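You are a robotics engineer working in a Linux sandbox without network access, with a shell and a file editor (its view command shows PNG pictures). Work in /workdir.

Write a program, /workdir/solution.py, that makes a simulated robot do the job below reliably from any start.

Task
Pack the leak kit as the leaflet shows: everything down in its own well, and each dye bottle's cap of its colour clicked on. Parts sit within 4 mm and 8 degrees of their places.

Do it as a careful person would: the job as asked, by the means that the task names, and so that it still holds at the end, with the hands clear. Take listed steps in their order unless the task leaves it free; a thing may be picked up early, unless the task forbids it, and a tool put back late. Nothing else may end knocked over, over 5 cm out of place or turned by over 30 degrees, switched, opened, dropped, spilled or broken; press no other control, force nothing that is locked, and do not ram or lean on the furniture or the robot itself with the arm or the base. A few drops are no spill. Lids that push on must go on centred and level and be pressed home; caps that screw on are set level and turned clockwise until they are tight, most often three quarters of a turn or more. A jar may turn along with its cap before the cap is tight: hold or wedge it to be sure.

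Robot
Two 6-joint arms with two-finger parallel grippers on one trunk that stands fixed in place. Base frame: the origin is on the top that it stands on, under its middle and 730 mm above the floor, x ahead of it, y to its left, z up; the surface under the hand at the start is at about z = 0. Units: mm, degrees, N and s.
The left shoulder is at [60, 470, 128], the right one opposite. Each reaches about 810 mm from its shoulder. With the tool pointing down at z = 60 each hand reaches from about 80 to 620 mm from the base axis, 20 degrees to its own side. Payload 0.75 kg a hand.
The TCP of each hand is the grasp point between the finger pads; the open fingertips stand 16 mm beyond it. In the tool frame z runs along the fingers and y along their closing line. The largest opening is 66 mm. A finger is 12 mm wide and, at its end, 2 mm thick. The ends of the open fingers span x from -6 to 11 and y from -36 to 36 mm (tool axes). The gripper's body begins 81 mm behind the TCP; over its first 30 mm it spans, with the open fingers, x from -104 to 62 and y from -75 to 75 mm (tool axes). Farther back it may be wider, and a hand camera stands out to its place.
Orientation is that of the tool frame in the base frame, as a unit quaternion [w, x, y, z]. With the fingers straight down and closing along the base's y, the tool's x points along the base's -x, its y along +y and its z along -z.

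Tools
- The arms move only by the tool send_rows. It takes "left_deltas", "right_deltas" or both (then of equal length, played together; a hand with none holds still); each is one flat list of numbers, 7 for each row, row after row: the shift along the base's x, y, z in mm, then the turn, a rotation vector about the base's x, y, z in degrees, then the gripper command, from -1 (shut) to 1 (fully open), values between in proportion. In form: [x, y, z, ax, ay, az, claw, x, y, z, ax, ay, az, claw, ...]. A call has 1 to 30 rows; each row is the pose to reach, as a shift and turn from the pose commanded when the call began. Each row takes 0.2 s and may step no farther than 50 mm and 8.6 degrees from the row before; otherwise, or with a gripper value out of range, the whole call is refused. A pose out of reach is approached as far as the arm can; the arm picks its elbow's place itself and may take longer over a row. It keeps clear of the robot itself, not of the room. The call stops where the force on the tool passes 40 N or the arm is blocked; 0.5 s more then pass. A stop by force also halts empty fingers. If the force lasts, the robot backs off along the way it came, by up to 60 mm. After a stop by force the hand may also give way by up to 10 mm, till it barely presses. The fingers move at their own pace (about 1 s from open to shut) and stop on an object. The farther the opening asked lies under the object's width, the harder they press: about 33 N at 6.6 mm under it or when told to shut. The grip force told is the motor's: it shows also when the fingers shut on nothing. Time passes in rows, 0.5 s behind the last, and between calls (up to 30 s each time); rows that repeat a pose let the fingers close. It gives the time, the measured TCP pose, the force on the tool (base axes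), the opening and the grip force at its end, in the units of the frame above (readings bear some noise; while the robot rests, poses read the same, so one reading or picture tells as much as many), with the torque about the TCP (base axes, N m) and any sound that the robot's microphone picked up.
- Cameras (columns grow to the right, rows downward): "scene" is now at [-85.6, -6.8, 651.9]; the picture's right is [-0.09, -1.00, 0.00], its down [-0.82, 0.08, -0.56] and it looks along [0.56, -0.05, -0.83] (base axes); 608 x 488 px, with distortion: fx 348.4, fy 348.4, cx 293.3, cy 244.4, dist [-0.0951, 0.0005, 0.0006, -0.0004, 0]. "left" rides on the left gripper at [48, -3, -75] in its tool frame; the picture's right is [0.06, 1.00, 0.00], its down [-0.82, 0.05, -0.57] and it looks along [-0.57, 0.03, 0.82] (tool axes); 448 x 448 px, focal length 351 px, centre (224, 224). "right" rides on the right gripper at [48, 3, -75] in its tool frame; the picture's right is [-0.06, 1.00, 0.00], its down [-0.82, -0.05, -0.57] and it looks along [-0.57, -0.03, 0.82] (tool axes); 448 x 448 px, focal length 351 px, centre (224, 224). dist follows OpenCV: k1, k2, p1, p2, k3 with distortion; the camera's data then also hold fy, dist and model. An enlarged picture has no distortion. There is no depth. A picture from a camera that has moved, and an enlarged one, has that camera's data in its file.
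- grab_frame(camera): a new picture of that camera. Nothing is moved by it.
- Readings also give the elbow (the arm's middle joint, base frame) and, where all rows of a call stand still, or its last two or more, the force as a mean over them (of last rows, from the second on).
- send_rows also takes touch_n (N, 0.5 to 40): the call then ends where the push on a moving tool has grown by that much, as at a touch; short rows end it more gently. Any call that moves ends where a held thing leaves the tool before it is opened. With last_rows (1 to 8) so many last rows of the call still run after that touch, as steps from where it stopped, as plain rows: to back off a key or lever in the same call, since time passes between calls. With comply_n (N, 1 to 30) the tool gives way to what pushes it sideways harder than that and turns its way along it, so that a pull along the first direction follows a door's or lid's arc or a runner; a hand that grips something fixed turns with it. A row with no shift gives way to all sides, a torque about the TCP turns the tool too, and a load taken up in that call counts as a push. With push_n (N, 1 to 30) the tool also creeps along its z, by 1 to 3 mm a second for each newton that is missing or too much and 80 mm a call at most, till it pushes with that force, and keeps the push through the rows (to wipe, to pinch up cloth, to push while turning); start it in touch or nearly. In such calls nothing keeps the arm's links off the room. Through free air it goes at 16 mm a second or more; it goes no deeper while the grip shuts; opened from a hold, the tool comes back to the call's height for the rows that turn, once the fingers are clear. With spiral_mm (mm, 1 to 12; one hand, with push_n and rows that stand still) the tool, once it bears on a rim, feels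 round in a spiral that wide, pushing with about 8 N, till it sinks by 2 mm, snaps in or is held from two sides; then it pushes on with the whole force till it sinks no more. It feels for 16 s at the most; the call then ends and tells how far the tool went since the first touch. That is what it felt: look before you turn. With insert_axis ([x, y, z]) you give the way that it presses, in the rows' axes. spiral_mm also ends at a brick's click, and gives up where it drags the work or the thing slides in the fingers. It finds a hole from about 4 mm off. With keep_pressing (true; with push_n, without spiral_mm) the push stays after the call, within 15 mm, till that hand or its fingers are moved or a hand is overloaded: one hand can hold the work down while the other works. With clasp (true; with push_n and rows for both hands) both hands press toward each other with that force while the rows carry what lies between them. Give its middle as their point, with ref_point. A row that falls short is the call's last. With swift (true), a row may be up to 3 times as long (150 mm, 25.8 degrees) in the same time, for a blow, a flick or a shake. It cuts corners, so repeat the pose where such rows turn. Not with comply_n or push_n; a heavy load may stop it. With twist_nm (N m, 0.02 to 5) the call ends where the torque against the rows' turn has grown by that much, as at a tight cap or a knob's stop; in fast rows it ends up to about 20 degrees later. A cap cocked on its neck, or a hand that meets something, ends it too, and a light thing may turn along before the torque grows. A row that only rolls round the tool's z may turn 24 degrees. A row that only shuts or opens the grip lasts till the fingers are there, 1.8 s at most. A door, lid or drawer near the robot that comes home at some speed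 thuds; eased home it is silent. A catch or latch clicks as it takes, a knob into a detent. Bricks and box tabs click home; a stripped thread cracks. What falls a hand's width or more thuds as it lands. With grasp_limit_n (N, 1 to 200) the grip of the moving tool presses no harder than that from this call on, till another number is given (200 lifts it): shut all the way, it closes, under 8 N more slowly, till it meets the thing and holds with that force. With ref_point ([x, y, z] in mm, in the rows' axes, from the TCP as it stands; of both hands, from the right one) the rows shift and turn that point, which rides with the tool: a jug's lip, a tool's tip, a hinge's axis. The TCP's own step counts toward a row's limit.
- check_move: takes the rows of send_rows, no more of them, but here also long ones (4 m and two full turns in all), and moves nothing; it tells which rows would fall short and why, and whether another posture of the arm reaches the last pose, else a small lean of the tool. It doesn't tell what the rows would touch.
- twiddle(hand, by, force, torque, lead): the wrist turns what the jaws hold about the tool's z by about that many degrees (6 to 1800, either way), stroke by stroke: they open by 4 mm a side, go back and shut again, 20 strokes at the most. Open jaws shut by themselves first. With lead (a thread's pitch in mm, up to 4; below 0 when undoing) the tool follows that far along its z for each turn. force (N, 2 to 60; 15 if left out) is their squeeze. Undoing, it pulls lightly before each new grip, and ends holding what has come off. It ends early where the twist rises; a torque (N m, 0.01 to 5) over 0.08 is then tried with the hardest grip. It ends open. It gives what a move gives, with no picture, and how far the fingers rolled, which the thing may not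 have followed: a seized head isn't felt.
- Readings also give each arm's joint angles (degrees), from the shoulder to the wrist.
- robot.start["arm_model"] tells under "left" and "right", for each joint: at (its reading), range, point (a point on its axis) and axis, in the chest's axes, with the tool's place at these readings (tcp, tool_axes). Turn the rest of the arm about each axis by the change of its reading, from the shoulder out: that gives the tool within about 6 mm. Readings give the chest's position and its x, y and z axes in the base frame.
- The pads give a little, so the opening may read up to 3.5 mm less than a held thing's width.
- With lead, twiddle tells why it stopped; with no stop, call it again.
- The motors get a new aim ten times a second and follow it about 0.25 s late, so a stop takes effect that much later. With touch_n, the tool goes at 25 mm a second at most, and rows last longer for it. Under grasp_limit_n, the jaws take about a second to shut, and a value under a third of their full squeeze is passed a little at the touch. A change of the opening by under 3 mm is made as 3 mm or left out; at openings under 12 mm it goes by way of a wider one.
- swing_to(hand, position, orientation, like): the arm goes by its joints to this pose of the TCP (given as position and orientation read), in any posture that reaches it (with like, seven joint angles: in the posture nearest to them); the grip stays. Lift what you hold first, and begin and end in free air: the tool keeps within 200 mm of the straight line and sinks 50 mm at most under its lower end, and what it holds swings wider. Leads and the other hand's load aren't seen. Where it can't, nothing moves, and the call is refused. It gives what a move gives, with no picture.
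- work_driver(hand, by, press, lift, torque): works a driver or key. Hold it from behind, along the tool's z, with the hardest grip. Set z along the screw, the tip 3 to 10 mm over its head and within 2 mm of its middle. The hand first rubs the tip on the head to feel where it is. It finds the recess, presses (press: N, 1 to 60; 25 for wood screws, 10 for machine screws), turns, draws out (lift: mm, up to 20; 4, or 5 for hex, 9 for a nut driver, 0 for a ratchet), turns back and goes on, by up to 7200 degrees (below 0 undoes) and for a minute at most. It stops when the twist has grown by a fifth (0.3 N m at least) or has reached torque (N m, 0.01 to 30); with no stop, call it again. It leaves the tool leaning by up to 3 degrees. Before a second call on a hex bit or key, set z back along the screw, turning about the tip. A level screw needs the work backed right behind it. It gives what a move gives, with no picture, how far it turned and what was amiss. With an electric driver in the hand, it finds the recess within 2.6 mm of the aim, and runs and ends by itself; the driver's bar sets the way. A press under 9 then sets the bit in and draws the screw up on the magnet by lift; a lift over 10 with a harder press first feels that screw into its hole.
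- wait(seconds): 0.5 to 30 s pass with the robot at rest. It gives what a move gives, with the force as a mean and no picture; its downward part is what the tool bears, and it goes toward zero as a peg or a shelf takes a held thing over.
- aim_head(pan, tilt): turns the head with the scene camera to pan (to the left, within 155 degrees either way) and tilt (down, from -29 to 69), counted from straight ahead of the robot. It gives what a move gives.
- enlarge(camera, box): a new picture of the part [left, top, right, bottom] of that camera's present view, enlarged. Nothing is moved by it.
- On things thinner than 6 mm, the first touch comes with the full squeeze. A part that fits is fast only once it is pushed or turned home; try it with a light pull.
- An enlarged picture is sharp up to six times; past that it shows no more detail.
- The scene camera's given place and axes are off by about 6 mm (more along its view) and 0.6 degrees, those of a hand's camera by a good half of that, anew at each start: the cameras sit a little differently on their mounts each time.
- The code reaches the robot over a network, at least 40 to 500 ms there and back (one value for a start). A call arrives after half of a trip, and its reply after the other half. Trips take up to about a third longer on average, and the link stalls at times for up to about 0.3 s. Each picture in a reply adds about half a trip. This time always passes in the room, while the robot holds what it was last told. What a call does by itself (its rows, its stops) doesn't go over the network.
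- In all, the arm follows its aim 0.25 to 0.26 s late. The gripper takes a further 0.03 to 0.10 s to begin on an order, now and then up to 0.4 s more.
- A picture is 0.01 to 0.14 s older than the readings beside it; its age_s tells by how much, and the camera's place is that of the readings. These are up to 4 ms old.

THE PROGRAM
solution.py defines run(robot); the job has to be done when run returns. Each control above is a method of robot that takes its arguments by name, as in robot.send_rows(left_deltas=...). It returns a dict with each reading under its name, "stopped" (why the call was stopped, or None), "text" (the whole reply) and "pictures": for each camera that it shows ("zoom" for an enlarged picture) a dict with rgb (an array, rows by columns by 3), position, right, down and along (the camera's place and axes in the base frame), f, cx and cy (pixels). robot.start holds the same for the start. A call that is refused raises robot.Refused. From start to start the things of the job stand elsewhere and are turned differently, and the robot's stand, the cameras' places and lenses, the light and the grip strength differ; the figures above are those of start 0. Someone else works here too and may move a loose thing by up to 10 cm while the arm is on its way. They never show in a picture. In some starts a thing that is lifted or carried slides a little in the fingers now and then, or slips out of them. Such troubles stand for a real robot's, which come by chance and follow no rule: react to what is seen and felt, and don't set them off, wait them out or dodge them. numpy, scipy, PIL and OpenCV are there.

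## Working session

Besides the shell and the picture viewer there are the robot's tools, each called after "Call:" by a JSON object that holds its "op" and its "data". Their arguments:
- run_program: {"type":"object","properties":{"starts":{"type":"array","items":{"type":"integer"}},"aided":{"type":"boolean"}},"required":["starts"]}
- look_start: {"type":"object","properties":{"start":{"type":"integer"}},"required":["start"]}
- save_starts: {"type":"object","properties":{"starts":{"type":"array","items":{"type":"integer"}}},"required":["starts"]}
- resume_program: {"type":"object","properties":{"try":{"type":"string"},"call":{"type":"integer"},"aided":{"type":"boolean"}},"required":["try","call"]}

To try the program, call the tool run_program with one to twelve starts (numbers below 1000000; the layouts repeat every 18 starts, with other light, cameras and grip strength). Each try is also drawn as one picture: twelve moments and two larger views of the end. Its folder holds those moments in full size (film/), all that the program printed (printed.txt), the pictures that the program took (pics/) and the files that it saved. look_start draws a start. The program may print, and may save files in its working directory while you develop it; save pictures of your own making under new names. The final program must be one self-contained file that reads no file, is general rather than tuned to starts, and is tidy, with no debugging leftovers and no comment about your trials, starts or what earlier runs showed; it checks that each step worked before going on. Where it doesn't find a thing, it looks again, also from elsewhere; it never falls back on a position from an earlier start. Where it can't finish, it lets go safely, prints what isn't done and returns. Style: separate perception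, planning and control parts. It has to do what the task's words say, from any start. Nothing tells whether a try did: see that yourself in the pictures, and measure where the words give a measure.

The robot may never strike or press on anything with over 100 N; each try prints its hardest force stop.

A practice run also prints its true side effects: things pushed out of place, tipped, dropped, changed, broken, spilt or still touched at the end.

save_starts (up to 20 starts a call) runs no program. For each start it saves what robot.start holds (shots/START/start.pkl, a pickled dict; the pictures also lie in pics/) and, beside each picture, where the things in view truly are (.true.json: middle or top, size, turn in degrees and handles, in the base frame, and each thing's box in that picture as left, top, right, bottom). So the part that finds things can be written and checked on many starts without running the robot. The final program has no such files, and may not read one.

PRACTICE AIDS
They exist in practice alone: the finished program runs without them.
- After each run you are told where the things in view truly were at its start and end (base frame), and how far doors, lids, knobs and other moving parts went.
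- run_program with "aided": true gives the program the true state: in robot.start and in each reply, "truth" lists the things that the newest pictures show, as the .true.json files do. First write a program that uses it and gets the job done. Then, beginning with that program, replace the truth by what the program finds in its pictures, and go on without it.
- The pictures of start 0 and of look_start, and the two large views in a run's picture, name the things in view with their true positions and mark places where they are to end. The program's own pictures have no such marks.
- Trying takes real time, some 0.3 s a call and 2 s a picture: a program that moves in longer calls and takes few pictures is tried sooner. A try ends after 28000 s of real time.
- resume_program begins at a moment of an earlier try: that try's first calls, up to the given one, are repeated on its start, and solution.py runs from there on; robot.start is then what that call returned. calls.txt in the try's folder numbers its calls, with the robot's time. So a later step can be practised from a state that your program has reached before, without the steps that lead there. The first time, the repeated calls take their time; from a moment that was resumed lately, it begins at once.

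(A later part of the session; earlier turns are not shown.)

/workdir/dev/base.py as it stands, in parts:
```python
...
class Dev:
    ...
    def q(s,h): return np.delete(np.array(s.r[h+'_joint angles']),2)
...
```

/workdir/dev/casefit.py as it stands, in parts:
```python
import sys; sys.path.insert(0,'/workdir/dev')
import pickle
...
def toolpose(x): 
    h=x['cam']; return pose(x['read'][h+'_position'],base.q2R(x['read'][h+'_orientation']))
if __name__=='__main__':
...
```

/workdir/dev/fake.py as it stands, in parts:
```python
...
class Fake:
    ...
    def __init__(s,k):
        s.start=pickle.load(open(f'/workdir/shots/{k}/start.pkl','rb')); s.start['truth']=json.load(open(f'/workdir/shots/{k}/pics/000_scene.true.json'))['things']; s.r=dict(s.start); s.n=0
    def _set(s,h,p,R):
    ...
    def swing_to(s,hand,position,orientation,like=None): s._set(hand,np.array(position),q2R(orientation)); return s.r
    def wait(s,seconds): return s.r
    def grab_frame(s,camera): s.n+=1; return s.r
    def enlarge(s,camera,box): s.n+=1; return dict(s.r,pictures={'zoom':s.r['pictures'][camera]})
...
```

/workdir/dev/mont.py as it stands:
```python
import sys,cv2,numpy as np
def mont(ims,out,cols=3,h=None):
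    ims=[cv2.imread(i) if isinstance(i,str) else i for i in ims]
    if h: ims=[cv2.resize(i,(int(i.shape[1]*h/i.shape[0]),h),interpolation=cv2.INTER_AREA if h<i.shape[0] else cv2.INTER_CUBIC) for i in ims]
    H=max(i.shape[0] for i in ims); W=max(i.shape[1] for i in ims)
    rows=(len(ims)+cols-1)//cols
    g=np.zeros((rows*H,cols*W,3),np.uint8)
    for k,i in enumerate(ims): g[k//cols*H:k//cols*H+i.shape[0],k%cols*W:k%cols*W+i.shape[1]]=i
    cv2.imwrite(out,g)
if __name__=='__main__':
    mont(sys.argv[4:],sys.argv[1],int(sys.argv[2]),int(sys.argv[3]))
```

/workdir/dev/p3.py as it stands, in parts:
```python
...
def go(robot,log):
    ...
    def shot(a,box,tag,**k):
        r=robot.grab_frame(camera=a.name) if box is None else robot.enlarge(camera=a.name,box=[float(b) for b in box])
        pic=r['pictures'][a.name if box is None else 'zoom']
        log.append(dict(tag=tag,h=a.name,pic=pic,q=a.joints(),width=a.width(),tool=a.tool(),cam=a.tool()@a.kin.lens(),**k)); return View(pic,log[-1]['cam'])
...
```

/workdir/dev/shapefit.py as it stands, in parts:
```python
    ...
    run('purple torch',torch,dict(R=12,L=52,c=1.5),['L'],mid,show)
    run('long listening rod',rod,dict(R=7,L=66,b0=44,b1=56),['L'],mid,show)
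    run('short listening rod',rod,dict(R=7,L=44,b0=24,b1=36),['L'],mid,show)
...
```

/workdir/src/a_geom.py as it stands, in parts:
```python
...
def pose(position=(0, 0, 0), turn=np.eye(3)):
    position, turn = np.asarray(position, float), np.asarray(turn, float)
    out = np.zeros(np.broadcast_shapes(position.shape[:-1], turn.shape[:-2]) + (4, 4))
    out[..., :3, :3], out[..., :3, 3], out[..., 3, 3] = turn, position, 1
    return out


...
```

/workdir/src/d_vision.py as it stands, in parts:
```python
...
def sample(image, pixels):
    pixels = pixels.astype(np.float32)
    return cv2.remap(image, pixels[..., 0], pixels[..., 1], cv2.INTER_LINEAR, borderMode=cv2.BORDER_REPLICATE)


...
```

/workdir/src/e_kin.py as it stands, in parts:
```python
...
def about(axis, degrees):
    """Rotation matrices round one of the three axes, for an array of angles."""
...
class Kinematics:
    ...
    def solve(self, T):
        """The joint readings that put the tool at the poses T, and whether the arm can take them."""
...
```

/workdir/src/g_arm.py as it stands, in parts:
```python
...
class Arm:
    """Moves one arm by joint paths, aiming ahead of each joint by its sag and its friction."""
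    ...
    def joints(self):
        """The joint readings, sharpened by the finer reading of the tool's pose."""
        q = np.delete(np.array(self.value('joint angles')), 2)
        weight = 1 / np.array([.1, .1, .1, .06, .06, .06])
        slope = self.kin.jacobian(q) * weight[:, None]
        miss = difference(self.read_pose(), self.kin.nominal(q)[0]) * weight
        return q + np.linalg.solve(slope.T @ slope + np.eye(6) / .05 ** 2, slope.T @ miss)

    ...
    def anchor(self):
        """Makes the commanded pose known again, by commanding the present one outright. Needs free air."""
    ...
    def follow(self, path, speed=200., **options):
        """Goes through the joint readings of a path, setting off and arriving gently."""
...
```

View /workdir/tmp/a.png

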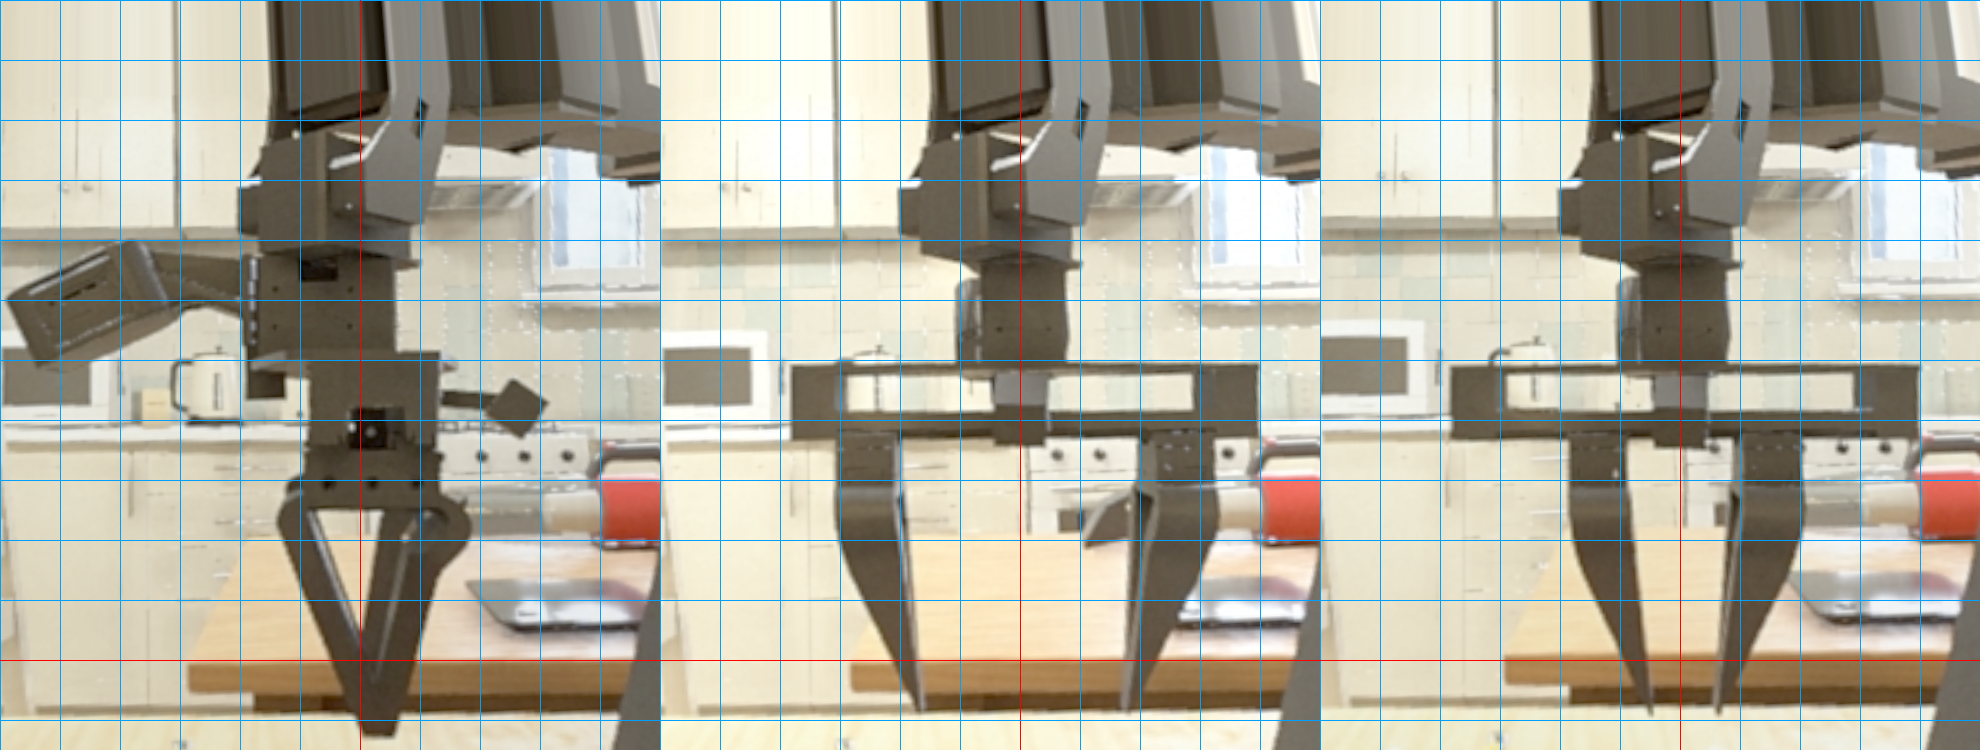

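```bash
cd /workdir
cat > tmp/g.py <<'E'
import sys; sys.path.insert(0,'/workdir/dev')
from casefit import *
import json
ims=[]
for k in range(18):
    s=pickle.load(open(f'shots/{k}/start.pkl','rb')); p=s['pictures']['scene']
    J=json.load(open(f'shots/{k}/pics/000_scene.true.json'))
    th={t['name']:t for t in J['things']}
    print(k,np.round(s['left_position']),np.round(s['right_position']),s['head pan, tilt'],np.round(p['position']),len(J['things']),'rod',th['long listening rod']['centre'],[ (t['name'],t['centre']) for t in J['things'] if 'leaf' in t['name'] or 'board' in t['name']])
    g=np.stack(np.meshgrid(np.arange(650,-650,-2.5),np.arange(800,0,-2.5)),-1); P=np.dstack([g[...,1],g[...,0],np.full(g.shape[:2],12.)])
    A=np.array([p['right'],p['down'],p['along']]); l=(P-p['position'])@A.T; u=l[...,:2]/l[...,2:]; r2=(u**2).sum(-1,keepdims=True); d=p['dist']
    u=u*(1+d[0]*r2+d[1]*r2**2)*p['f']+[p['cx'],p['cy']]
    im=sample(p['rgb'],u)[...,::-1].copy(); cv2.putText(im,str(k),(5,20),0,.7,(0,0,255),2); ims.append(im)
mont(ims[:16],'tmp/a.png',4)
E
python3 tmp/g.py
```

```text
0 [369. 245. 232.] [ 350. -691.  218.] [-5.3, 55.7] [-86.  -7. 652.] 16 rod [605.0, -55.0, 26.0] []
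1 [301. 187. 303.] [ 335. -115.  231.] [-6.9, 55.8] [-86.  -9. 652.] 16 rod [605.0, -55.0, 26.0] []
2 [319. 155. 231.] [343. -87. 230.] [-8.3, 54.2] [-84. -11. 654.] 16 rod [605.0, -5.0, 26.0] []
3 [312. 279. 276.] [352. -45. 229.] [0.5, 49.6] [-79.   1. 660.] 16 rod [655.0, 95.0, 26.0] [('leaflet', [201.0, 69.0, 133.0])]
4 [337. 109. 262.] [ 320. -154.  262.] [-2.8, 55.0] [-85.  -4. 653.] 16 rod [655.0, -55.0, 26.0] []
5 [311. 171. 281.] [342. -91. 230.] [-2.7, 48.4] [-78.  -4. 662.] 16 rod [655.0, -5.0, 26.0] []
6 [393. 279. 231.] [350. -55. 230.] [2.0, 53.8] [-83.   3. 654.] 16 rod [605.0, 45.0, 26.0] []
7 [342. 311. 259.] [348. -68. 230.] [-0.9, 50.5] [-80.  -1. 659.] 16 rod [605.0, 95.0, 26.0] []
8 [323. 146. 232.] [345. -83. 230.] [-2.6, 47.6] [-77.  -4. 663.] 16 rod [605.0, -5.0, 26.0] []
9 [327. 136. 230.] [ 360. -214.  231.] [-8.5, 57.4] [-88. -11. 650.] 16 rod [605.0, -55.0, 26.0] [('leaflet', [186.0, -111.0, 133.0])]
10 [327. 137. 231.] [ 338. -108.  230.] [-2.0, 45.0] [-75.  -3. 667.] 16 rod [605.0, -55.0, 26.0] []
11 [318. 157. 231.] [ 316. -159.  231.] [-8.5, 57.6] [-88. -11. 650.] 16 rod [605.0, -55.0, 26.0] []
12 [318. 273. 310.] [ 376. -654.  254.] [-0.1, 44.6] [-74.  -0. 668.] 16 rod [605.0, 45.0, 26.0] []
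13 [316. 160. 232.] [ 328. -135.  231.] [-5.6, 50.3] [-80.  -8. 659.] 16 rod [655.0, -55.0, 26.0] []
14 [341.  98. 230.] [ 308. -176.  281.] [-12.5, 47.7] [-79. -18. 663.] 16 rod [605.0, -55.0, 26.0] []
15 [334. 252. 275.] [342. -93. 230.] [-0.3, 56.7] [-86.  -0. 651.] 16 rod [605.0, 45.0, 26.0] []
16 [333. 122. 230.] [ 316. -160.  276.] [-2.0, 55.2] [-85.  -3. 653.] 16 rod [655.0, -55.0, 26.0] []
17 [347. 327. 305.] [349. -59. 230.] [7.6, 53.2] [-83.  10. 655.] 16 rod [655.0, 95.0, 26.0] []
```

View /workdir/tmp/a.png

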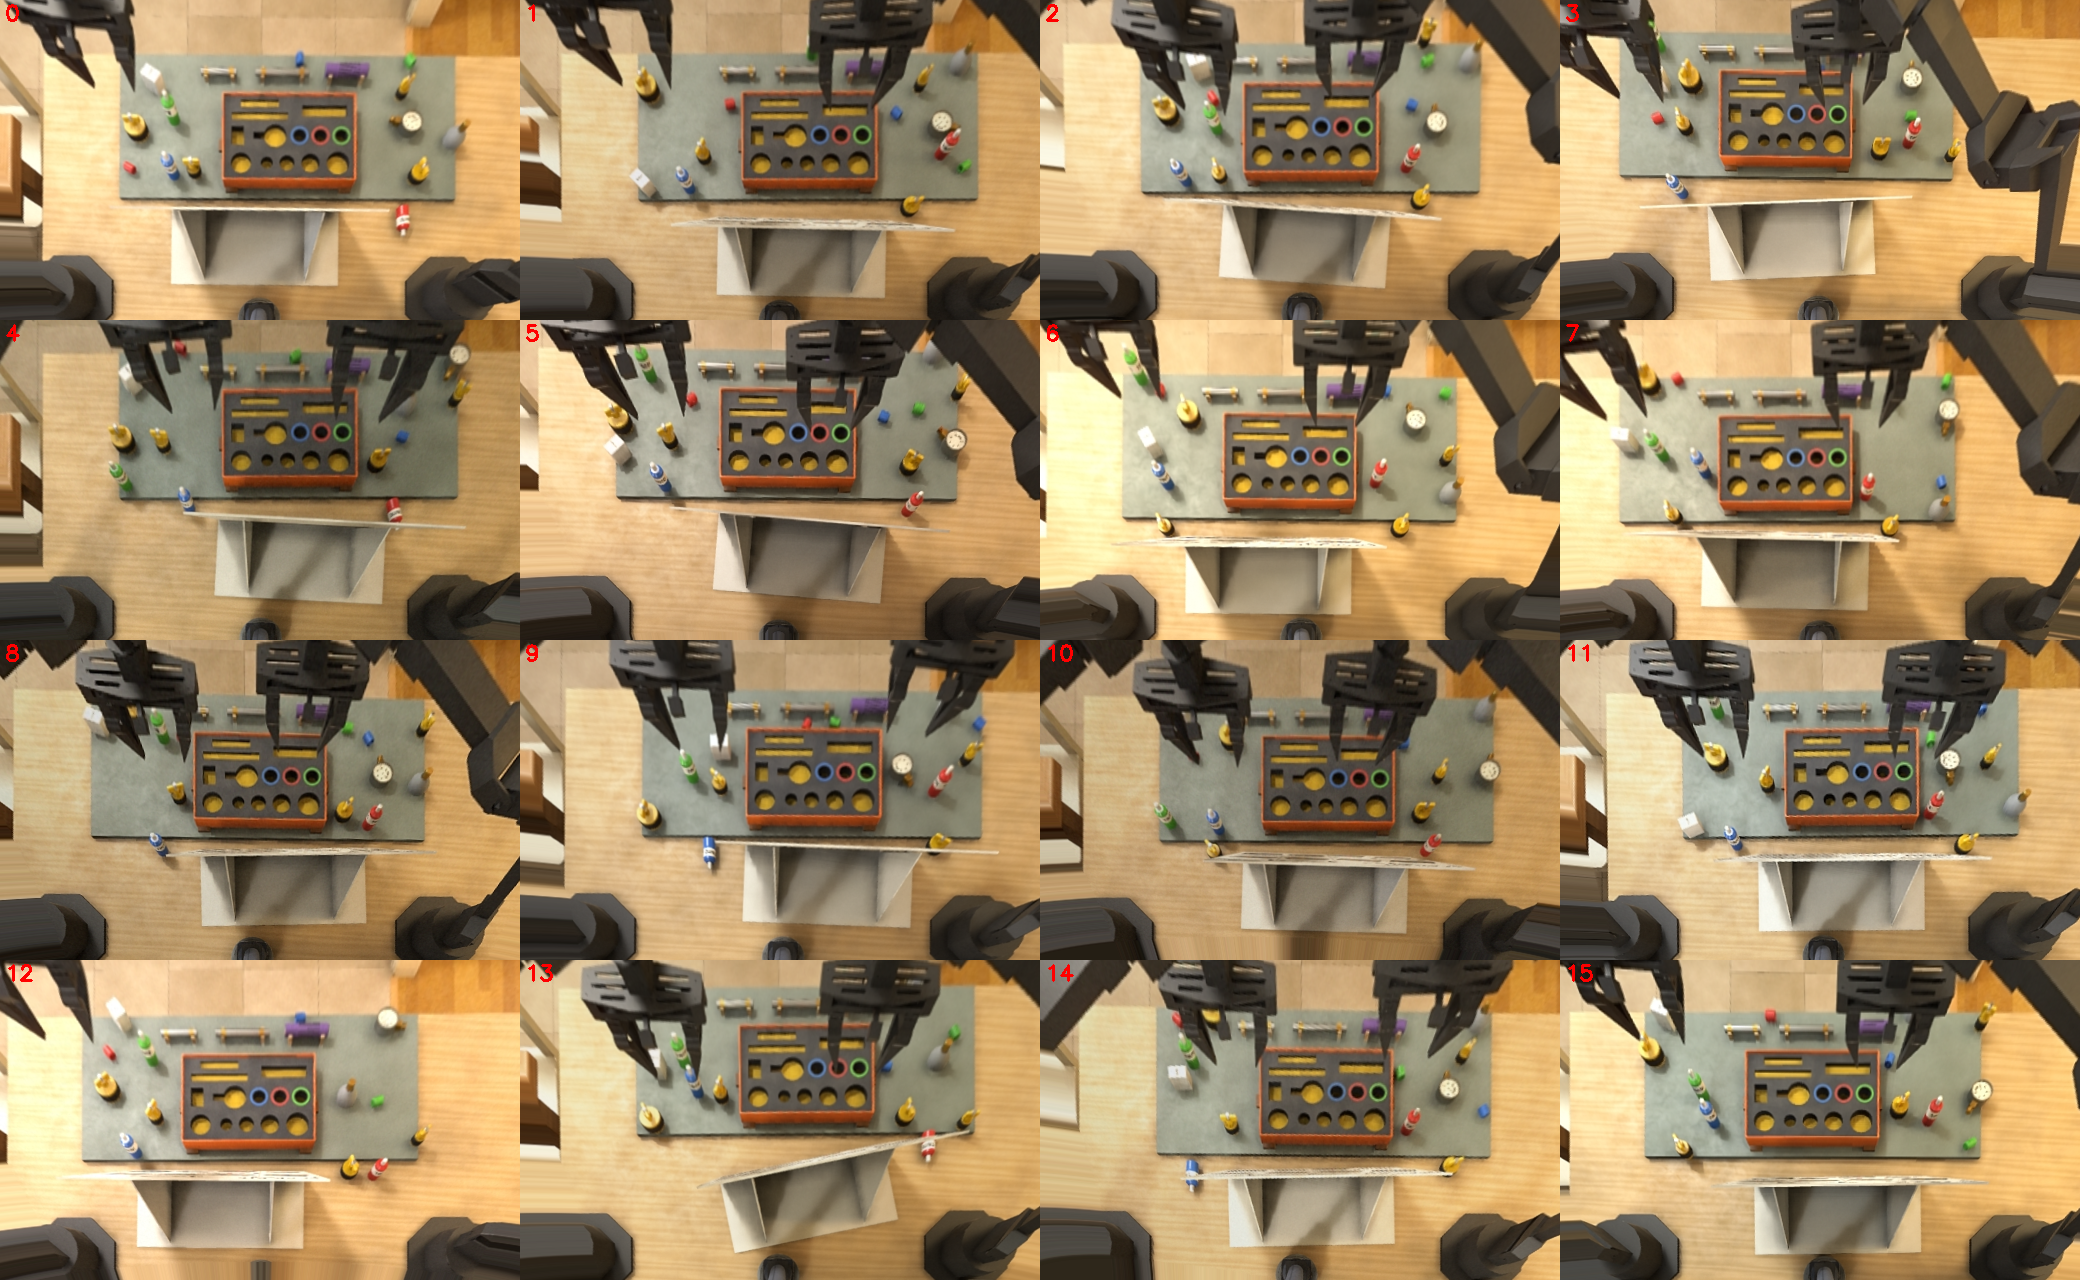

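```bash
cd /workdir; cat > dev/p4.py <<'E'
import signal,pickle
def _bark(*a): raise SystemExit('watchdog')
DOWN=np.diag([-1.,1,-1])
def run(robot):
    signal.signal(signal.SIGALRM,_bark); signal.alarm(400)
    log=[]
    try:
        for h in('left','right'):
            a=Arm(robot,h); a.anchor(); q=a.kin.solve(pose([300,a.kin.side*600,240],about(2,a.kin.side*28)@DOWN))[0]
            mid=a.joints(); mid[0]=(mid[0]+q[0])/2; a.follow([mid,q],speed=230)
        r=robot.aim_head(pan=0,tilt=50); log.append(dict(tag='aim',keys=list(r['pictures'])))
        r=robot.grab_frame(camera='scene'); p=r['pictures']['scene']; log.append(dict(tag='whole',pic=p,truth=r['truth']))
        A=np.array([p['right'],p['down'],p['along']])
        def shot(c,rad,tag):
            l=(np.array(c)-p['position'])@A.T; u=l[:2]/l[2]; r2=u@u; u=u*(1+p['dist'][0]*r2+p['dist'][1]*r2**2)*p['f']+[p['cx'],p['cy']]
            h=rad/l[2]*p['f']; u=np.clip(u,h,np.array([608,488])-h)
            r=robot.enlarge(camera='scene',box=[float(x) for x in np.r_[u-h,u+h]]); log.append(dict(tag=tag,c=c,pic=r['pictures']['zoom']))
        shot([460,0,42],330,'case'); shot([200,0,80],420,'leaflet')
        for x in(300,600):
            for y in(-450,-150,150,450): shot([x,y,30],210,'tile')
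        for t in r['truth']:
            if 'leaf' not in t['name']: shot(t['centre'],95,'thing'); log[-1]['thing']=t
        print(log[0],log[2]['pic']['rgb'].shape,{k:v for k,v in log[4]['pic'].items() if k!='rgb'})
    finally: pickle.dump(log,open('log.pkl','wb'))
E
cat src/a_geom.py src/b_solids.py src/d_vision.py src/e_kin.py src/g_arm.py dev/p4.py > solution.py
sed -i 's/    def wait(s,seconds): return s.r/    def wait(s,seconds): return s.r\n    def aim_head(s,pan,tilt): return s.r/' dev/fake.py; timeout 300 python3 dev/fake.py 0 | cut -c1-300
```

```text
{'tag': 'aim', 'keys': ['scene', 'right', 'left']} (488, 608, 3) {'position': array([-85.6,  -6.8, 651.9]), 'right': array([-0.0922, -0.9957,  0.    ]), 'down': array([-0.8223,  0.0761, -0.564 ]), 'along': array([ 0.5616, -0.052 , -0.8258]), 'f': 348.4, 'cx': 293.3, 'cy': 244.4, 'fy': 348.4, 'dist':
calls 29
```

Call:
{"op": "run_program", "data": {"starts": [1,2,3,4,5,6,7,8,9], "aided": true}}

```text
start 1: the program crashed; ended at 12 s after 8 calls; force stops 0; side effects: none; picture: runs/010_start1/film.png
truly, at the start (base frame, mm): widest drain bung middle [563.0, 318.0, 37.0], turned 150.0 degrees; wide drain bung middle [283.0, -319.0, 25.0], turned -75.0 degrees; narrow drain bung middle [401.0, 183.0, 37.0], turned 153.0 degrees; narrowest drain bung middle [573.0, -340.0, 37.0], turned -55.0 degrees; dye bottle middle [656.0, -80.0, 48.0], turned -163.0 degrees; dye bottle middle [411.0, -394.0, 48.0], turned -19.0 degrees; dye bottle middle [330.0, 221.0, 48.0], turned -108.0 degrees; sniffer bell middle [627.0, -439.0, 38.0], turned -36.0 degrees; pressure gauge middle [472.0, -398.0, 25.0], turned -97.0 degrees; smoke pellet pack middle [333.0, 326.0, 30.0], turned 135.0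 degrees; purple torch middle [605.0, -210.0, 31.0], turned 90.0 degrees; long listening rod middle [605.0, -55.0, 26.0], turned 90.0 degrees; short listening rod middle [605.0, 100.0, 26.0], turned 90.0 degrees; bottle cap middle [377.0, -449.0, 22.0], turned -53.0 degrees; bottle cap middle [529.0, 120.0, 22.0], turned -74.0 degrees; bottle cap middle [507.0, -284.0, 22.0], turned 41.0 degrees
truly, at the end (base frame, mm): widest drain bung middle [563.0, 318.0, 37.0], turned 150.0 degrees; wide drain bung middle [283.0, -319.0, 25.0], turned -75.0 degrees; narrow drain bung middle [401.0, 183.0, 37.0], turned 153.0 degrees; narrowest drain bung middle [573.0, -340.0, 37.0], turned -55.0 degrees; dye bottle middle [656.0, -80.0, 48.0], turned -163.0 degrees; dye bottle middle [411.0, -394.0, 48.0], turned -19.0 degrees; dye bottle middle [330.0, 221.0, 48.0], turned -108.0 degrees; sniffer bell middle [627.0, -439.0, 38.0], turned -36.0 degrees; pressure gauge middle [472.0, -398.0, 25.0], turned -97.0 degrees; smoke pellet pack middle [333.0, 326.0, 30.0], turned 135.0 degrees; purple torch middle [605.0, -210.0, 31.0], turned 90.0 degrees; long listening rod middle [605.0, -55.0, 26.0], turned 90.0 degrees; short listening rod middle [605.0, 100.0, 26.0], turned 90.0 degrees; bottle cap middle [377.0, -449.0, 22.0], turned -53.0 degrees; bottle cap middle [529.0, 120.0, 22.0], turned -74.0 degrees; bottle cap middle [507.0, -284.0, 22.0], turned 41.0 degrees
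Traceback (most recent call last):
  File "solution.py", line 653, in run
    shot([460,0,42],330,'case'); shot([200,0,80],420,'leaflet')
                                 ~~~~^^^^^^^^^^^^^^^^^^^^^^^^^^
  File "solution.py", line 652, in shot
    r=robot.enlarge(camera='scene',box=[float(x) for x in np.r_[u-h,u+h]]); log.append(dict(tag=tag,c=c,pic=r['pictures']['zoom']))
Refused: -0.2957067316670532 is not a number from 0 to 488

start 2: the program ran to its end; ended at 13 s after 32 calls; force stops 0; side effects: none; picture: runs/010_start2/film.png
truly, at the start (base frame, mm): widest drain bung middle [485.0, 325.0, 37.0], turned 102.0 degrees; wide drain bung middle [283.0, -290.0, 25.0], turned -14.0 degrees; narrow drain bung middle [336.0, 200.0, 37.0], turned 14.0 degrees; narrowest drain bung middle [659.0, -294.0, 37.0], turned -111.0 degrees; dye bottle middle [455.0, 210.0, 48.0], turned 90.0 degrees; dye bottle middle [361.0, -255.0, 48.0], turned -46.0 degrees; dye bottle middle [329.0, 286.0, 48.0], turned 14.0 degrees; sniffer bell middle [611.0, -405.0, 38.0], turned 115.0 degrees; pressure gauge middle [467.0, -320.0, 25.0], turned 0.0 degrees; smoke pellet pack middle [591.0, 247.0, 30.0], turned 19.0 degrees; purple torch middle [605.0, -160.0, 31.0], turned 90.0 degrees; long listening rod middle [605.0, -5.0, 26.0], turned 90.0 degrees; short listening rod middle [605.0, 150.0, 26.0], turned 90.0 degrees; bottle cap middle [611.0, -302.0, 22.0], turned 107.0 degrees; bottle cap middle [522.0, 215.0, 22.0], turned -144.0 degrees; bottle cap middle [506.0, -266.0, 22.0], turned -109.0 degrees
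truly, at the end (base frame, mm): widest drain bung middle [485.0, 325.0, 37.0], turned 102.0 degrees; wide drain bung middle [283.0, -290.0, 25.0], turned -14.0 degrees; narrow drain bung middle [336.0, 200.0, 37.0], turned 14.0 degrees; narrowest drain bung middle [659.0, -294.0, 37.0], turned -111.0 degrees; dye bottle middle [455.0, 210.0, 48.0], turned 90.0 degrees; dye bottle middle [361.0, -255.0, 48.0], turned -46.0 degrees; dye bottle middle [329.0, 286.0, 48.0], turned 14.0 degrees; sniffer bell middle [611.0, -405.0, 38.0], turned 115.0 degrees; pressure gauge middle [467.0, -320.0, 25.0], turned 0.0 degrees; smoke pellet pack middle [591.0, 247.0, 30.0], turned 19.0 degrees; purple torch middle [605.0, -160.0, 31.0], turned 90.0 degrees; long listening rod middle [605.0, -5.0, 26.0], turned 90.0 degrees; short listening rod middle [605.0, 150.0, 26.0], turned 90.0 degrees; bottle cap middle [611.0, -302.0, 22.0], turned 107.0 degrees; bottle cap middle [522.0, 215.0, 22.0], turned -144.0 degrees; bottle cap middle [506.0, -266.0, 22.0], turned -109.0 degrees
{'tag': 'aim', 'keys': []} (486, 608, 3) {'position': array([-79.2,  -0. , 659.7]), 'right': array([-7.e-04, -1.e+00,  0.e+00]), 'down': array([-7.657e-01,  6.000e-04, -6.432e-01]), 'along': array([ 6.432e-01, -5.000e-04, -7.657e-01]), 'f': 746.5, 'cx': -186.3, 'cy': 113.7, 'age_s': 0.035}

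start 3: the program crashed; ended at 11 s after 8 calls; force stops 0; side effects: none; picture: runs/010_start3/film.png
truly, at the start (base frame, mm): widest drain bung middle [579.0, 315.0, 37.0], turned 154.0 degrees; wide drain bung middle [415.0, -150.0, 37.0], turned 90.0 degrees; narrow drain bung middle [466.0, 329.0, 37.0], turned 15.0 degrees; narrowest drain bung middle [405.0, -328.0, 37.0], turned 12.0 degrees; dye bottle middle [672.0, 397.0, 48.0], turned -111.0 degrees; dye bottle middle [441.0, -224.0, 48.0], turned -152.0 degrees; dye bottle middle [316.0, 346.0, 36.0], turned 33.0 degrees; pressure gauge middle [597.0, -228.0, 25.0], turned -4.0 degrees; smoke pellet pack middle [576.0, 393.0, 30.0], turned 174.0 degrees; purple torch middle [655.0, -60.0, 31.0], turned 90.0 degrees; long listening rod middle [655.0, 95.0, 26.0], turned 90.0 degrees; short listening rod middle [656.0, 250.0, 26.0], turned 90.0 degrees; bottle cap middle [503.0, -228.0, 22.0], turned 85.0 degrees; bottle cap middle [489.0, 398.0, 22.0], turned 111.0 degrees; bottle cap middle [611.0, -1.0, 22.0], turned -77.0 degrees; leaflet middle [201.0, 69.0, 133.0], turned 93.0 degrees
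truly, at the end (base frame, mm): widest drain bung middle [579.0, 315.0, 37.0], turned 154.0 degrees; wide drain bung middle [415.0, -150.0, 37.0], turned 90.0 degrees; narrow drain bung middle [466.0, 329.0, 37.0], turned 15.0 degrees; narrowest drain bung middle [405.0, -328.0, 37.0], turned 12.0 degrees; dye bottle middle [672.0, 397.0, 48.0], turned -111.0 degrees; dye bottle middle [441.0, -224.0, 48.0], turned -152.0 degrees; dye bottle middle [316.0, 346.0, 36.0], turned 33.0 degrees; sniffer bell middle [679.0, -331.0, 38.0], turned -131.0 degrees; pressure gauge middle [597.0, -228.0, 25.0], turned -4.0 degrees; smoke pellet pack middle [576.0, 393.0, 30.0], turned 174.0 degrees; purple torch middle [655.0, -60.0, 31.0], turned 90.0 degrees; long listening rod middle [655.0, 95.0, 26.0], turned 90.0 degrees; short listening rod middle [656.0, 250.0, 26.0], turned 90.0 degrees; bottle cap middle [503.0, -228.0, 22.0], turned 85.0 degrees; bottle cap middle [489.0, 398.0, 22.0], turned 111.0 degrees; bottle cap middle [611.0, -1.0, 22.0], turned -77.0 degrees
Traceback (most recent call last):
  File "solution.py", line 653, in run
    shot([460,0,42],330,'case'); shot([200,0,80],420,'leaflet')
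                                 ~~~~^^^^^^^^^^^^^^^^^^^^^^^^^^
  File "solution.py", line 652, in shot
    r=robot.enlarge(camera='scene',box=[float(x) for x in np.r_[u-h,u+h]]); log.append(dict(tag=tag,c=c,pic=r['pictures']['zoom']))
Refused: -25.054379376995712 is not a number from 0 to 488

start 4: the program crashed; ended at 11 s after 8 calls; force stops 0; side effects: none; picture: runs/010_start4/film.png
truly, at the start (base frame, mm): widest drain bung middle [484.0, 331.0, 37.0], turned -87.0 degrees; wide drain bung middle [429.0, -282.0, 37.0], turned 95.0 degrees; narrow drain bung middle [475.0, 235.0, 37.0], turned -96.0 degrees; narrowest drain bung middle [582.0, -474.0, 37.0], turned 55.0 degrees; dye bottle middle [383.0, 329.0, 48.0], turned 54.0 degrees; dye bottle middle [307.0, -331.0, 14.0], turned 102.0 degrees; dye bottle middle [334.0, 177.0, 36.0], turned 136.0 degrees; sniffer bell middle [573.0, -354.0, 38.0], turned 142.0 degrees; pressure gauge middle [667.0, -471.0, 25.0], turned 151.0 degrees; smoke pellet pack middle [628.0, 308.0, 30.0], turned 41.0 degrees; purple torch middle [655.0, -210.0, 31.0], turned 90.0 degrees; long listening rod middle [655.0, -55.0, 26.0], turned 90.0 degrees; short listening rod middle [655.0, 100.0, 26.0], turned 90.0 degrees; bottle cap middle [690.0, -87.0, 22.0], turned 33.0 degrees; bottle cap middle [712.0, 193.0, 21.0], turned 156.0 degrees; bottle cap middle [493.0, -346.0, 22.0], turned -20.0 degrees
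truly, at the end (base frame, mm): widest drain bung middle [484.0, 331.0, 37.0], turned -87.0 degrees; wide drain bung middle [429.0, -282.0, 37.0], turned 95.0 degrees; narrow drain bung middle [475.0, 235.0, 37.0], turned -96.0 degrees; narrowest drain bung middle [582.0, -474.0, 37.0], turned 55.0 degrees; dye bottle middle [383.0, 329.0, 48.0], turned 54.0 degrees; dye bottle middle [307.0, -331.0, 14.0], turned 102.0 degrees; dye bottle middle [334.0, 177.0, 36.0], turned 136.0 degrees; sniffer bell middle [573.0, -354.0, 38.0], turned 142.0 degrees; pressure gauge middle [667.0, -471.0, 25.0], turned 151.0 degrees; smoke pellet pack middle [628.0, 308.0, 30.0], turned 41.0 degrees; purple torch middle [655.0, -210.0, 31.0], turned 90.0 degrees; long listening rod middle [655.0, -55.0, 26.0], turned 90.0 degrees; short listening rod middle [655.0, 100.0, 26.0], turned 90.0 degrees; bottle cap middle [690.0, -87.0, 22.0], turned 33.0 degrees; bottle cap middle [712.0, 193.0, 21.0], turned 156.0 degrees; bottle cap middle [493.0, -346.0, 22.0], turned -20.0 degrees
Traceback (most recent call last):
  File "solution.py", line 653, in run
    shot([460,0,42],330,'case'); shot([200,0,80],420,'leaflet')
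                                 ~~~~^^^^^^^^^^^^^^^^^^^^^^^^^^
  File "solution.py", line 652, in shot
    r=robot.enlarge(camera='scene',box=[float(x) for x in np.r_[u-h,u+h]]); log.append(dict(tag=tag,c=c,pic=r['pictures']['zoom']))
Refused: -16.911501960204475 is not a number from 0 to 488

start 5: the program crashed; ended at 11 s after 8 calls; force stops 0; side effects: none; picture: runs/010_start5/film.png
truly, at the start (base frame, mm): widest drain bung middle [525.0, 381.0, 37.0], turned 117.0 degrees; wide drain bung middle [426.0, -314.0, 37.0], turned -119.0 degrees; narrow drain bung middle [482.0, 262.0, 37.0], turned -62.0 degrees; narrowest drain bung middle [603.0, -432.0, 37.0], turned -175.0 degrees; dye bottle middle [643.0, 312.0, 48.0], turned 3.0 degrees; dye bottle middle [329.0, -320.0, 36.0], turned 74.0 degrees; dye bottle middle [379.0, 277.0, 48.0], turned 10.0 degrees; sniffer bell middle [703.0, -374.0, 38.0], turned -140.0 degrees; pressure gauge middle [488.0, -412.0, 25.0], turned 41.0 degrees; smoke pellet pack middle [451.0, 382.0, 30.0], turned 45.0 degrees; purple torch middle [655.0, -160.0, 31.0], turned 90.0 degrees; long listening rod middle [655.0, -5.0, 26.0], turned 90.0 degrees; short listening rod middle [655.0, 150.0, 26.0], turned 90.0 degrees; bottle cap middle [565.0, -337.0, 22.0], turned -100.0 degrees; bottle cap middle [582.0, 211.0, 22.0], turned -46.0 degrees; bottle cap middle [545.0, -254.0, 22.0], turned -110.0 degrees
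truly, at the end (base frame, mm): widest drain bung middle [525.0, 381.0, 37.0], turned 117.0 degrees; wide drain bung middle [426.0, -314.0, 37.0], turned -119.0 degrees; narrow drain bung middle [482.0, 262.0, 37.0], turned -62.0 degrees; narrowest drain bung middle [603.0, -432.0, 37.0], turned -175.0 degrees; dye bottle middle [643.0, 312.0, 48.0], turned 3.0 degrees; dye bottle middle [329.0, -320.0, 36.0], turned 74.0 degrees; dye bottle middle [379.0, 277.0, 48.0], turned 10.0 degrees; sniffer bell middle [703.0, -374.0, 38.0], turned -140.0 degrees; pressure gauge middle [488.0, -412.0, 25.0], turned 41.0 degrees; smoke pellet pack middle [451.0, 382.0, 30.0], turned 45.0 degrees; purple torch middle [655.0, -160.0, 31.0], turned 90.0 degrees; long listening rod middle [655.0, -5.0, 26.0], turned 90.0 degrees; short listening rod middle [655.0, 150.0, 26.0], turned 90.0 degrees; bottle cap middle [565.0, -337.0, 22.0], turned -100.0 degrees; bottle cap middle [582.0, 211.0, 22.0], turned -46.0 degrees; bottle cap middle [545.0, -254.0, 22.0], turned -110.0 degrees
Traceback (most recent call last):
  File "solution.py", line 653, in run
    shot([460,0,42],330,'case'); shot([200,0,80],420,'leaflet')
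                                 ~~~~^^^^^^^^^^^^^^^^^^^^^^^^^^
  File "solution.py", line 652, in shot
    r=robot.enlarge(camera='scene',box=[float(x) for x in np.r_[u-h,u+h]]); log.append(dict(tag=tag,c=c,pic=r['pictures']['zoom']))
Refused: -27.454288627367646 is not a number from 0 to 488

start 6: the program crashed; ended at 13 s after 8 calls; force stops 0; side effects: none; picture: runs/010_start6/film.png
truly, at the start (base frame, mm): widest drain bung middle [547.0, 277.0, 37.0], turned -162.0 degrees; wide drain bung middle [283.0, -246.0, 25.0], turned 160.0 degrees; narrow drain bung middle [278.0, 337.0, 25.0], turned -156.0 degrees; narrowest drain bung middle [448.0, -355.0, 37.0], turned 101.0 degrees; dye bottle middle [645.0, 399.0, 48.0], turned -81.0 degrees; dye bottle middle [395.0, -183.0, 48.0], turned -91.0 degrees; dye bottle middle [385.0, 332.0, 48.0], turned -137.0 degrees; sniffer bell middle [366.0, -368.0, 38.0], turned -17.0 degrees; pressure gauge middle [548.0, -273.0, 25.0], turned 16.0 degrees; smoke pellet pack middle [474.0, 368.0, 30.0], turned -61.0 degrees; purple torch middle [605.0, -110.0, 31.0], turned 90.0 degrees; long listening rod middle [605.0, 45.0, 26.0], turned 90.0 degrees; short listening rod middle [606.0, 200.0, 26.0], turned 90.0 degrees; bottle cap middle [614.0, -355.0, 22.0], turned 66.0 degrees; bottle cap middle [612.0, 351.0, 22.0], turned 175.0 degrees; bottle cap middle [619.0, -207.0, 22.0], turned -104.0 degrees
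truly, at the end (base frame, mm): widest drain bung middle [547.0, 277.0, 37.0], turned -162.0 degrees; wide drain bung middle [283.0, -246.0, 25.0], turned 160.0 degrees; narrow drain bung middle [278.0, 337.0, 25.0], turned -156.0 degrees; narrowest drain bung middle [448.0, -355.0, 37.0], turned 101.0 degrees; dye bottle middle [645.0, 399.0, 48.0], turned -81.0 degrees; dye bottle middle [395.0, -183.0, 48.0], turned -91.0 degrees; dye bottle middle [385.0, 332.0, 48.0], turned -137.0 degrees; sniffer bell middle [366.0, -368.0, 38.0], turned -17.0 degrees; pressure gauge middle [548.0, -273.0, 25.0], turned 16.0 degrees; smoke pellet pack middle [474.0, 368.0, 30.0], turned -61.0 degrees; purple torch middle [605.0, -110.0, 31.0], turned 90.0 degrees; long listening rod middle [605.0, 45.0, 26.0], turned 90.0 degrees; short listening rod middle [606.0, 200.0, 26.0], turned 90.0 degrees; bottle cap middle [614.0, -355.0, 22.0], turned 66.0 degrees; bottle cap middle [612.0, 351.0, 22.0], turned 175.0 degrees; bottle cap middle [619.0, -207.0, 22.0], turned -104.0 degrees
Traceback (most recent call last):
  File "solution.py", line 653, in run
    shot([460,0,42],330,'case'); shot([200,0,80],420,'leaflet')
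                                 ~~~~^^^^^^^^^^^^^^^^^^^^^^^^^^
  File "solution.py", line 652, in shot
    r=robot.enlarge(camera='scene',box=[float(x) for x in np.r_[u-h,u+h]]); log.append(dict(tag=tag,c=c,pic=r['pictures']['zoom']))
Refused: -13.130075623164998 is not a number from 0 to 488

start 7: the program ran to its end; ended at 21 s after 32 calls; force stops 0; side effects: none; picture: runs/010_start7/film.png
truly, at the start (base frame, mm): widest drain bung middle [638.0, 416.0, 37.0], turned -55.0 degrees; wide drain bung middle [282.0, -174.0, 28.0], turned 146.0 degrees; narrow drain bung middle [309.0, 353.0, 37.0], turned 11.0 degrees; narrowest drain bung middle [595.0, -172.0, 37.0], turned 7.0 degrees; dye bottle middle [465.0, 386.0, 48.0], turned 21.0 degrees; dye bottle middle [364.0, -115.0, 48.0], turned 46.0 degrees; dye bottle middle [422.0, 281.0, 48.0], turned 124.0 degrees; sniffer bell middle [323.0, -294.0, 38.0], turned -24.0 degrees; pressure gauge middle [545.0, -312.0, 25.0], turned 175.0 degrees; smoke pellet pack middle [492.0, 471.0, 30.0], turned -6.0 degrees; purple torch middle [605.0, -60.0, 31.0], turned 90.0 degrees; long listening rod middle [605.0, 95.0, 26.0], turned 90.0 degrees; short listening rod middle [606.0, 250.0, 26.0], turned 90.0 degrees; bottle cap middle [638.0, -314.0, 22.0], turned 159.0 degrees; bottle cap middle [650.0, 347.0, 22.0], turned 119.0 degrees; bottle cap middle [391.0, -301.0, 22.0], turned -164.0 degrees
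truly, at the end (base frame, mm): widest drain bung middle [638.0, 416.0, 37.0], turned -55.0 degrees; wide drain bung middle [282.0, -174.0, 28.0], turned 146.0 degrees; narrow drain bung middle [309.0, 353.0, 37.0], turned 11.0 degrees; narrowest drain bung middle [595.0, -172.0, 37.0], turned 7.0 degrees; dye bottle middle [465.0, 386.0, 48.0], turned 21.0 degrees; dye bottle middle [364.0, -115.0, 48.0], turned 46.0 degrees; dye bottle middle [422.0, 281.0, 48.0], turned 124.0 degrees; sniffer bell middle [323.0, -294.0, 38.0], turned -24.0 degrees; pressure gauge middle [545.0, -312.0, 25.0], turned 175.0 degrees; smoke pellet pack middle [492.0, 471.0, 30.0], turned -6.0 degrees; purple torch middle [605.0, -60.0, 31.0], turned 90.0 degrees; long listening rod middle [605.0, 95.0, 26.0], turned 90.0 degrees; short listening rod middle [606.0, 250.0, 26.0], turned 90.0 degrees; bottle cap middle [638.0, -314.0, 22.0], turned 159.0 degrees; bottle cap middle [650.0, 347.0, 22.0], turned 119.0 degrees; bottle cap middle [391.0, -301.0, 22.0], turned -164.0 degrees
{'tag': 'aim', 'keys': []} (486, 608, 3) {'position': array([-79.3,  -0. , 659.6]), 'right': array([-5.e-04, -1.e+00,  0.e+00]), 'down': array([-7.666e-01,  4.000e-04, -6.421e-01]), 'along': array([ 6.421e-01, -3.000e-04, -7.666e-01]), 'f': 747.8, 'cx': -181.9, 'cy': 114.9, 'age_s': 0.034}

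start 8: the program ran to its end; ended at 27 s after 32 calls; force stops 0; side effects: none; picture: runs/010_start8/film.png
truly, at the start (base frame, mm): widest drain bung middle [602.0, 290.0, 37.0], turned 56.0 degrees; wide drain bung middle [362.0, -226.0, 37.0], turned 140.0 degrees; narrow drain bung middle [397.0, 179.0, 37.0], turned 108.0 degrees; narrowest drain bung middle [575.0, -427.0, 37.0], turned 25.0 degrees; dye bottle middle [547.0, 219.0, 48.0], turned 112.0 degrees; dye bottle middle [339.0, -291.0, 48.0], turned 45.0 degrees; dye bottle middle [275.0, 226.0, 36.0], turned -124.0 degrees; sniffer bell middle [438.0, -418.0, 38.0], turned 85.0 degrees; pressure gauge middle [467.0, -320.0, 25.0], turned 0.0 degrees; smoke pellet pack middle [568.0, 373.0, 30.0], turned -21.0 degrees; purple torch middle [605.0, -160.0, 31.0], turned 90.0 degrees; long listening rod middle [605.0, -5.0, 26.0], turned 90.0 degrees; short listening rod middle [605.0, 150.0, 26.0], turned 90.0 degrees; bottle cap middle [577.0, -238.0, 22.0], turned -92.0 degrees; bottle cap middle [552.0, 176.0, 22.0], turned -179.0 degrees; bottle cap middle [551.0, -291.0, 22.0], turned 28.0 degrees
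truly, at the end (base frame, mm): widest drain bung middle [602.0, 290.0, 37.0], turned 56.0 degrees; wide drain bung middle [362.0, -226.0, 37.0], turned 140.0 degrees; narrow drain bung middle [397.0, 179.0, 37.0], turned 108.0 degrees; narrowest drain bung middle [575.0, -427.0, 37.0], turned 25.0 degrees; dye bottle middle [547.0, 219.0, 48.0], turned 112.0 degrees; dye bottle middle [339.0, -291.0, 48.0], turned 45.0 degrees; dye bottle middle [275.0, 226.0, 36.0], turned -124.0 degrees; sniffer bell middle [438.0, -418.0, 38.0], turned 85.0 degrees; pressure gauge middle [467.0, -320.0, 25.0], turned 0.0 degrees; smoke pellet pack middle [568.0, 373.0, 30.0], turned -21.0 degrees; purple torch middle [605.0, -160.0, 31.0], turned 90.0 degrees; long listening rod middle [605.0, -5.0, 26.0], turned 90.0 degrees; short listening rod middle [605.0, 150.0, 26.0], turned 90.0 degrees; bottle cap middle [577.0, -238.0, 22.0], turned -92.0 degrees; bottle cap middle [552.0, 176.0, 22.0], turned -179.0 degrees; bottle cap middle [551.0, -291.0, 22.0], turned 28.0 degrees
{'tag': 'aim', 'keys': []} (486, 608, 3) {'position': array([-7.920e+01, -1.000e-01,  6.597e+02]), 'right': array([-1.e-04, -1.e+00,  0.e+00]), 'down': array([-7.657e-01,  1.000e-04, -6.432e-01]), 'along': array([ 6.432e-01, -1.000e-04, -7.657e-01]), 'f': 747.4, 'cx': -181.8, 'cy': 113.4, 'age_s': 0.053}

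start 9: the program ran to its end; ended at 22 s after 32 calls; force stops 0; side effects: none; picture: runs/010_start9/film.png
truly, at the start (base frame, mm): widest drain bung middle [340.0, 323.0, 37.0], turned -10.0 degrees; wide drain bung middle [282.0, -374.0, 25.0], turned 63.0 degrees; narrow drain bung middle [416.0, 154.0, 37.0], turned -135.0 degrees; narrowest drain bung middle [488.0, -442.0, 37.0], turned -89.0 degrees; dye bottle middle [444.0, 223.0, 48.0], turned 56.0 degrees; dye bottle middle [414.0, -368.0, 48.0], turned 75.0 degrees; dye bottle middle [257.0, 182.0, 14.0], turned -88.0 degrees; pressure gauge middle [453.0, -288.0, 25.0], turned -144.0 degrees; smoke pellet pack middle [504.0, 152.0, 30.0], turned -178.0 degrees; purple torch middle [605.0, -210.0, 31.0], turned 90.0 degrees; long listening rod middle [605.0, -55.0, 26.0], turned 90.0 degrees; short listening rod middle [605.0, 100.0, 26.0], turned 90.0 degrees; bottle cap middle [572.0, -124.0, 22.0], turned -66.0 degrees; bottle cap middle [564.0, -54.0, 22.0], turned 137.0 degrees; bottle cap middle [574.0, -475.0, 22.0], turned 27.0 degrees; leaflet middle [186.0, -111.0, 133.0], turned 88.0 degrees
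truly, at the end (base frame, mm): widest drain bung middle [340.0, 323.0, 37.0], turned -10.0 degrees; wide drain bung middle [282.0, -374.0, 25.0], turned 63.0 degrees; narrow drain bung middle [416.0, 154.0, 37.0], turned -135.0 degrees; narrowest drain bung middle [488.0, -442.0, 37.0], turned -89.0 degrees; dye bottle middle [444.0, 223.0, 48.0], turned 56.0 degrees; dye bottle middle [414.0, -368.0, 48.0], turned 75.0 degrees; dye bottle middle [257.0, 182.0, 14.0], turned -88.0 degrees; sniffer bell middle [609.0, -395.0, 38.0], turned 86.0 degrees; pressure gauge middle [453.0, -288.0, 25.0], turned -144.0 degrees; smoke pellet pack middle [504.0, 152.0, 30.0], turned -178.0 degrees; purple torch middle [605.0, -210.0, 31.0], turned 90.0 degrees; long listening rod middle [605.0, -55.0, 26.0], turned 90.0 degrees; short listening rod middle [605.0, 100.0, 26.0], turned 90.0 degrees; bottle cap middle [572.0, -124.0, 22.0], turned -66.0 degrees; bottle cap middle [564.0, -54.0, 22.0], turned 137.0 degrees; bottle cap middle [574.0, -475.0, 22.0], turned 27.0 degrees
{'tag': 'aim', 'keys': []} (486, 608, 3) {'position': array([-79.2,  -0. , 659.8]), 'right': array([ 1.e-04, -1.e+00,  0.e+00]), 'down': array([-7.653e-01, -1.000e-04, -6.437e-01]), 'along': array([ 6.437e-01,  1.000e-04, -7.653e-01]), 'f': 745.7, 'cx': -186.6, 'cy': 112.8, 'age_s': 0.026}
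```

```bash
cd /workdir; sed -i "s|h=rad/l\[2\]\*p\['f'\];|h=min(240,rad/l[2]*p['f']);|" dev/p4.py; cat src/a_geom.py src/b_solids.py src/d_vision.py src/e_kin.py src/g_arm.py dev/p4.py | sed "s/^        print(log\[0\].*//" > solution.py; timeout 300 python3 dev/fake.py 0
```

```text
calls 29
```

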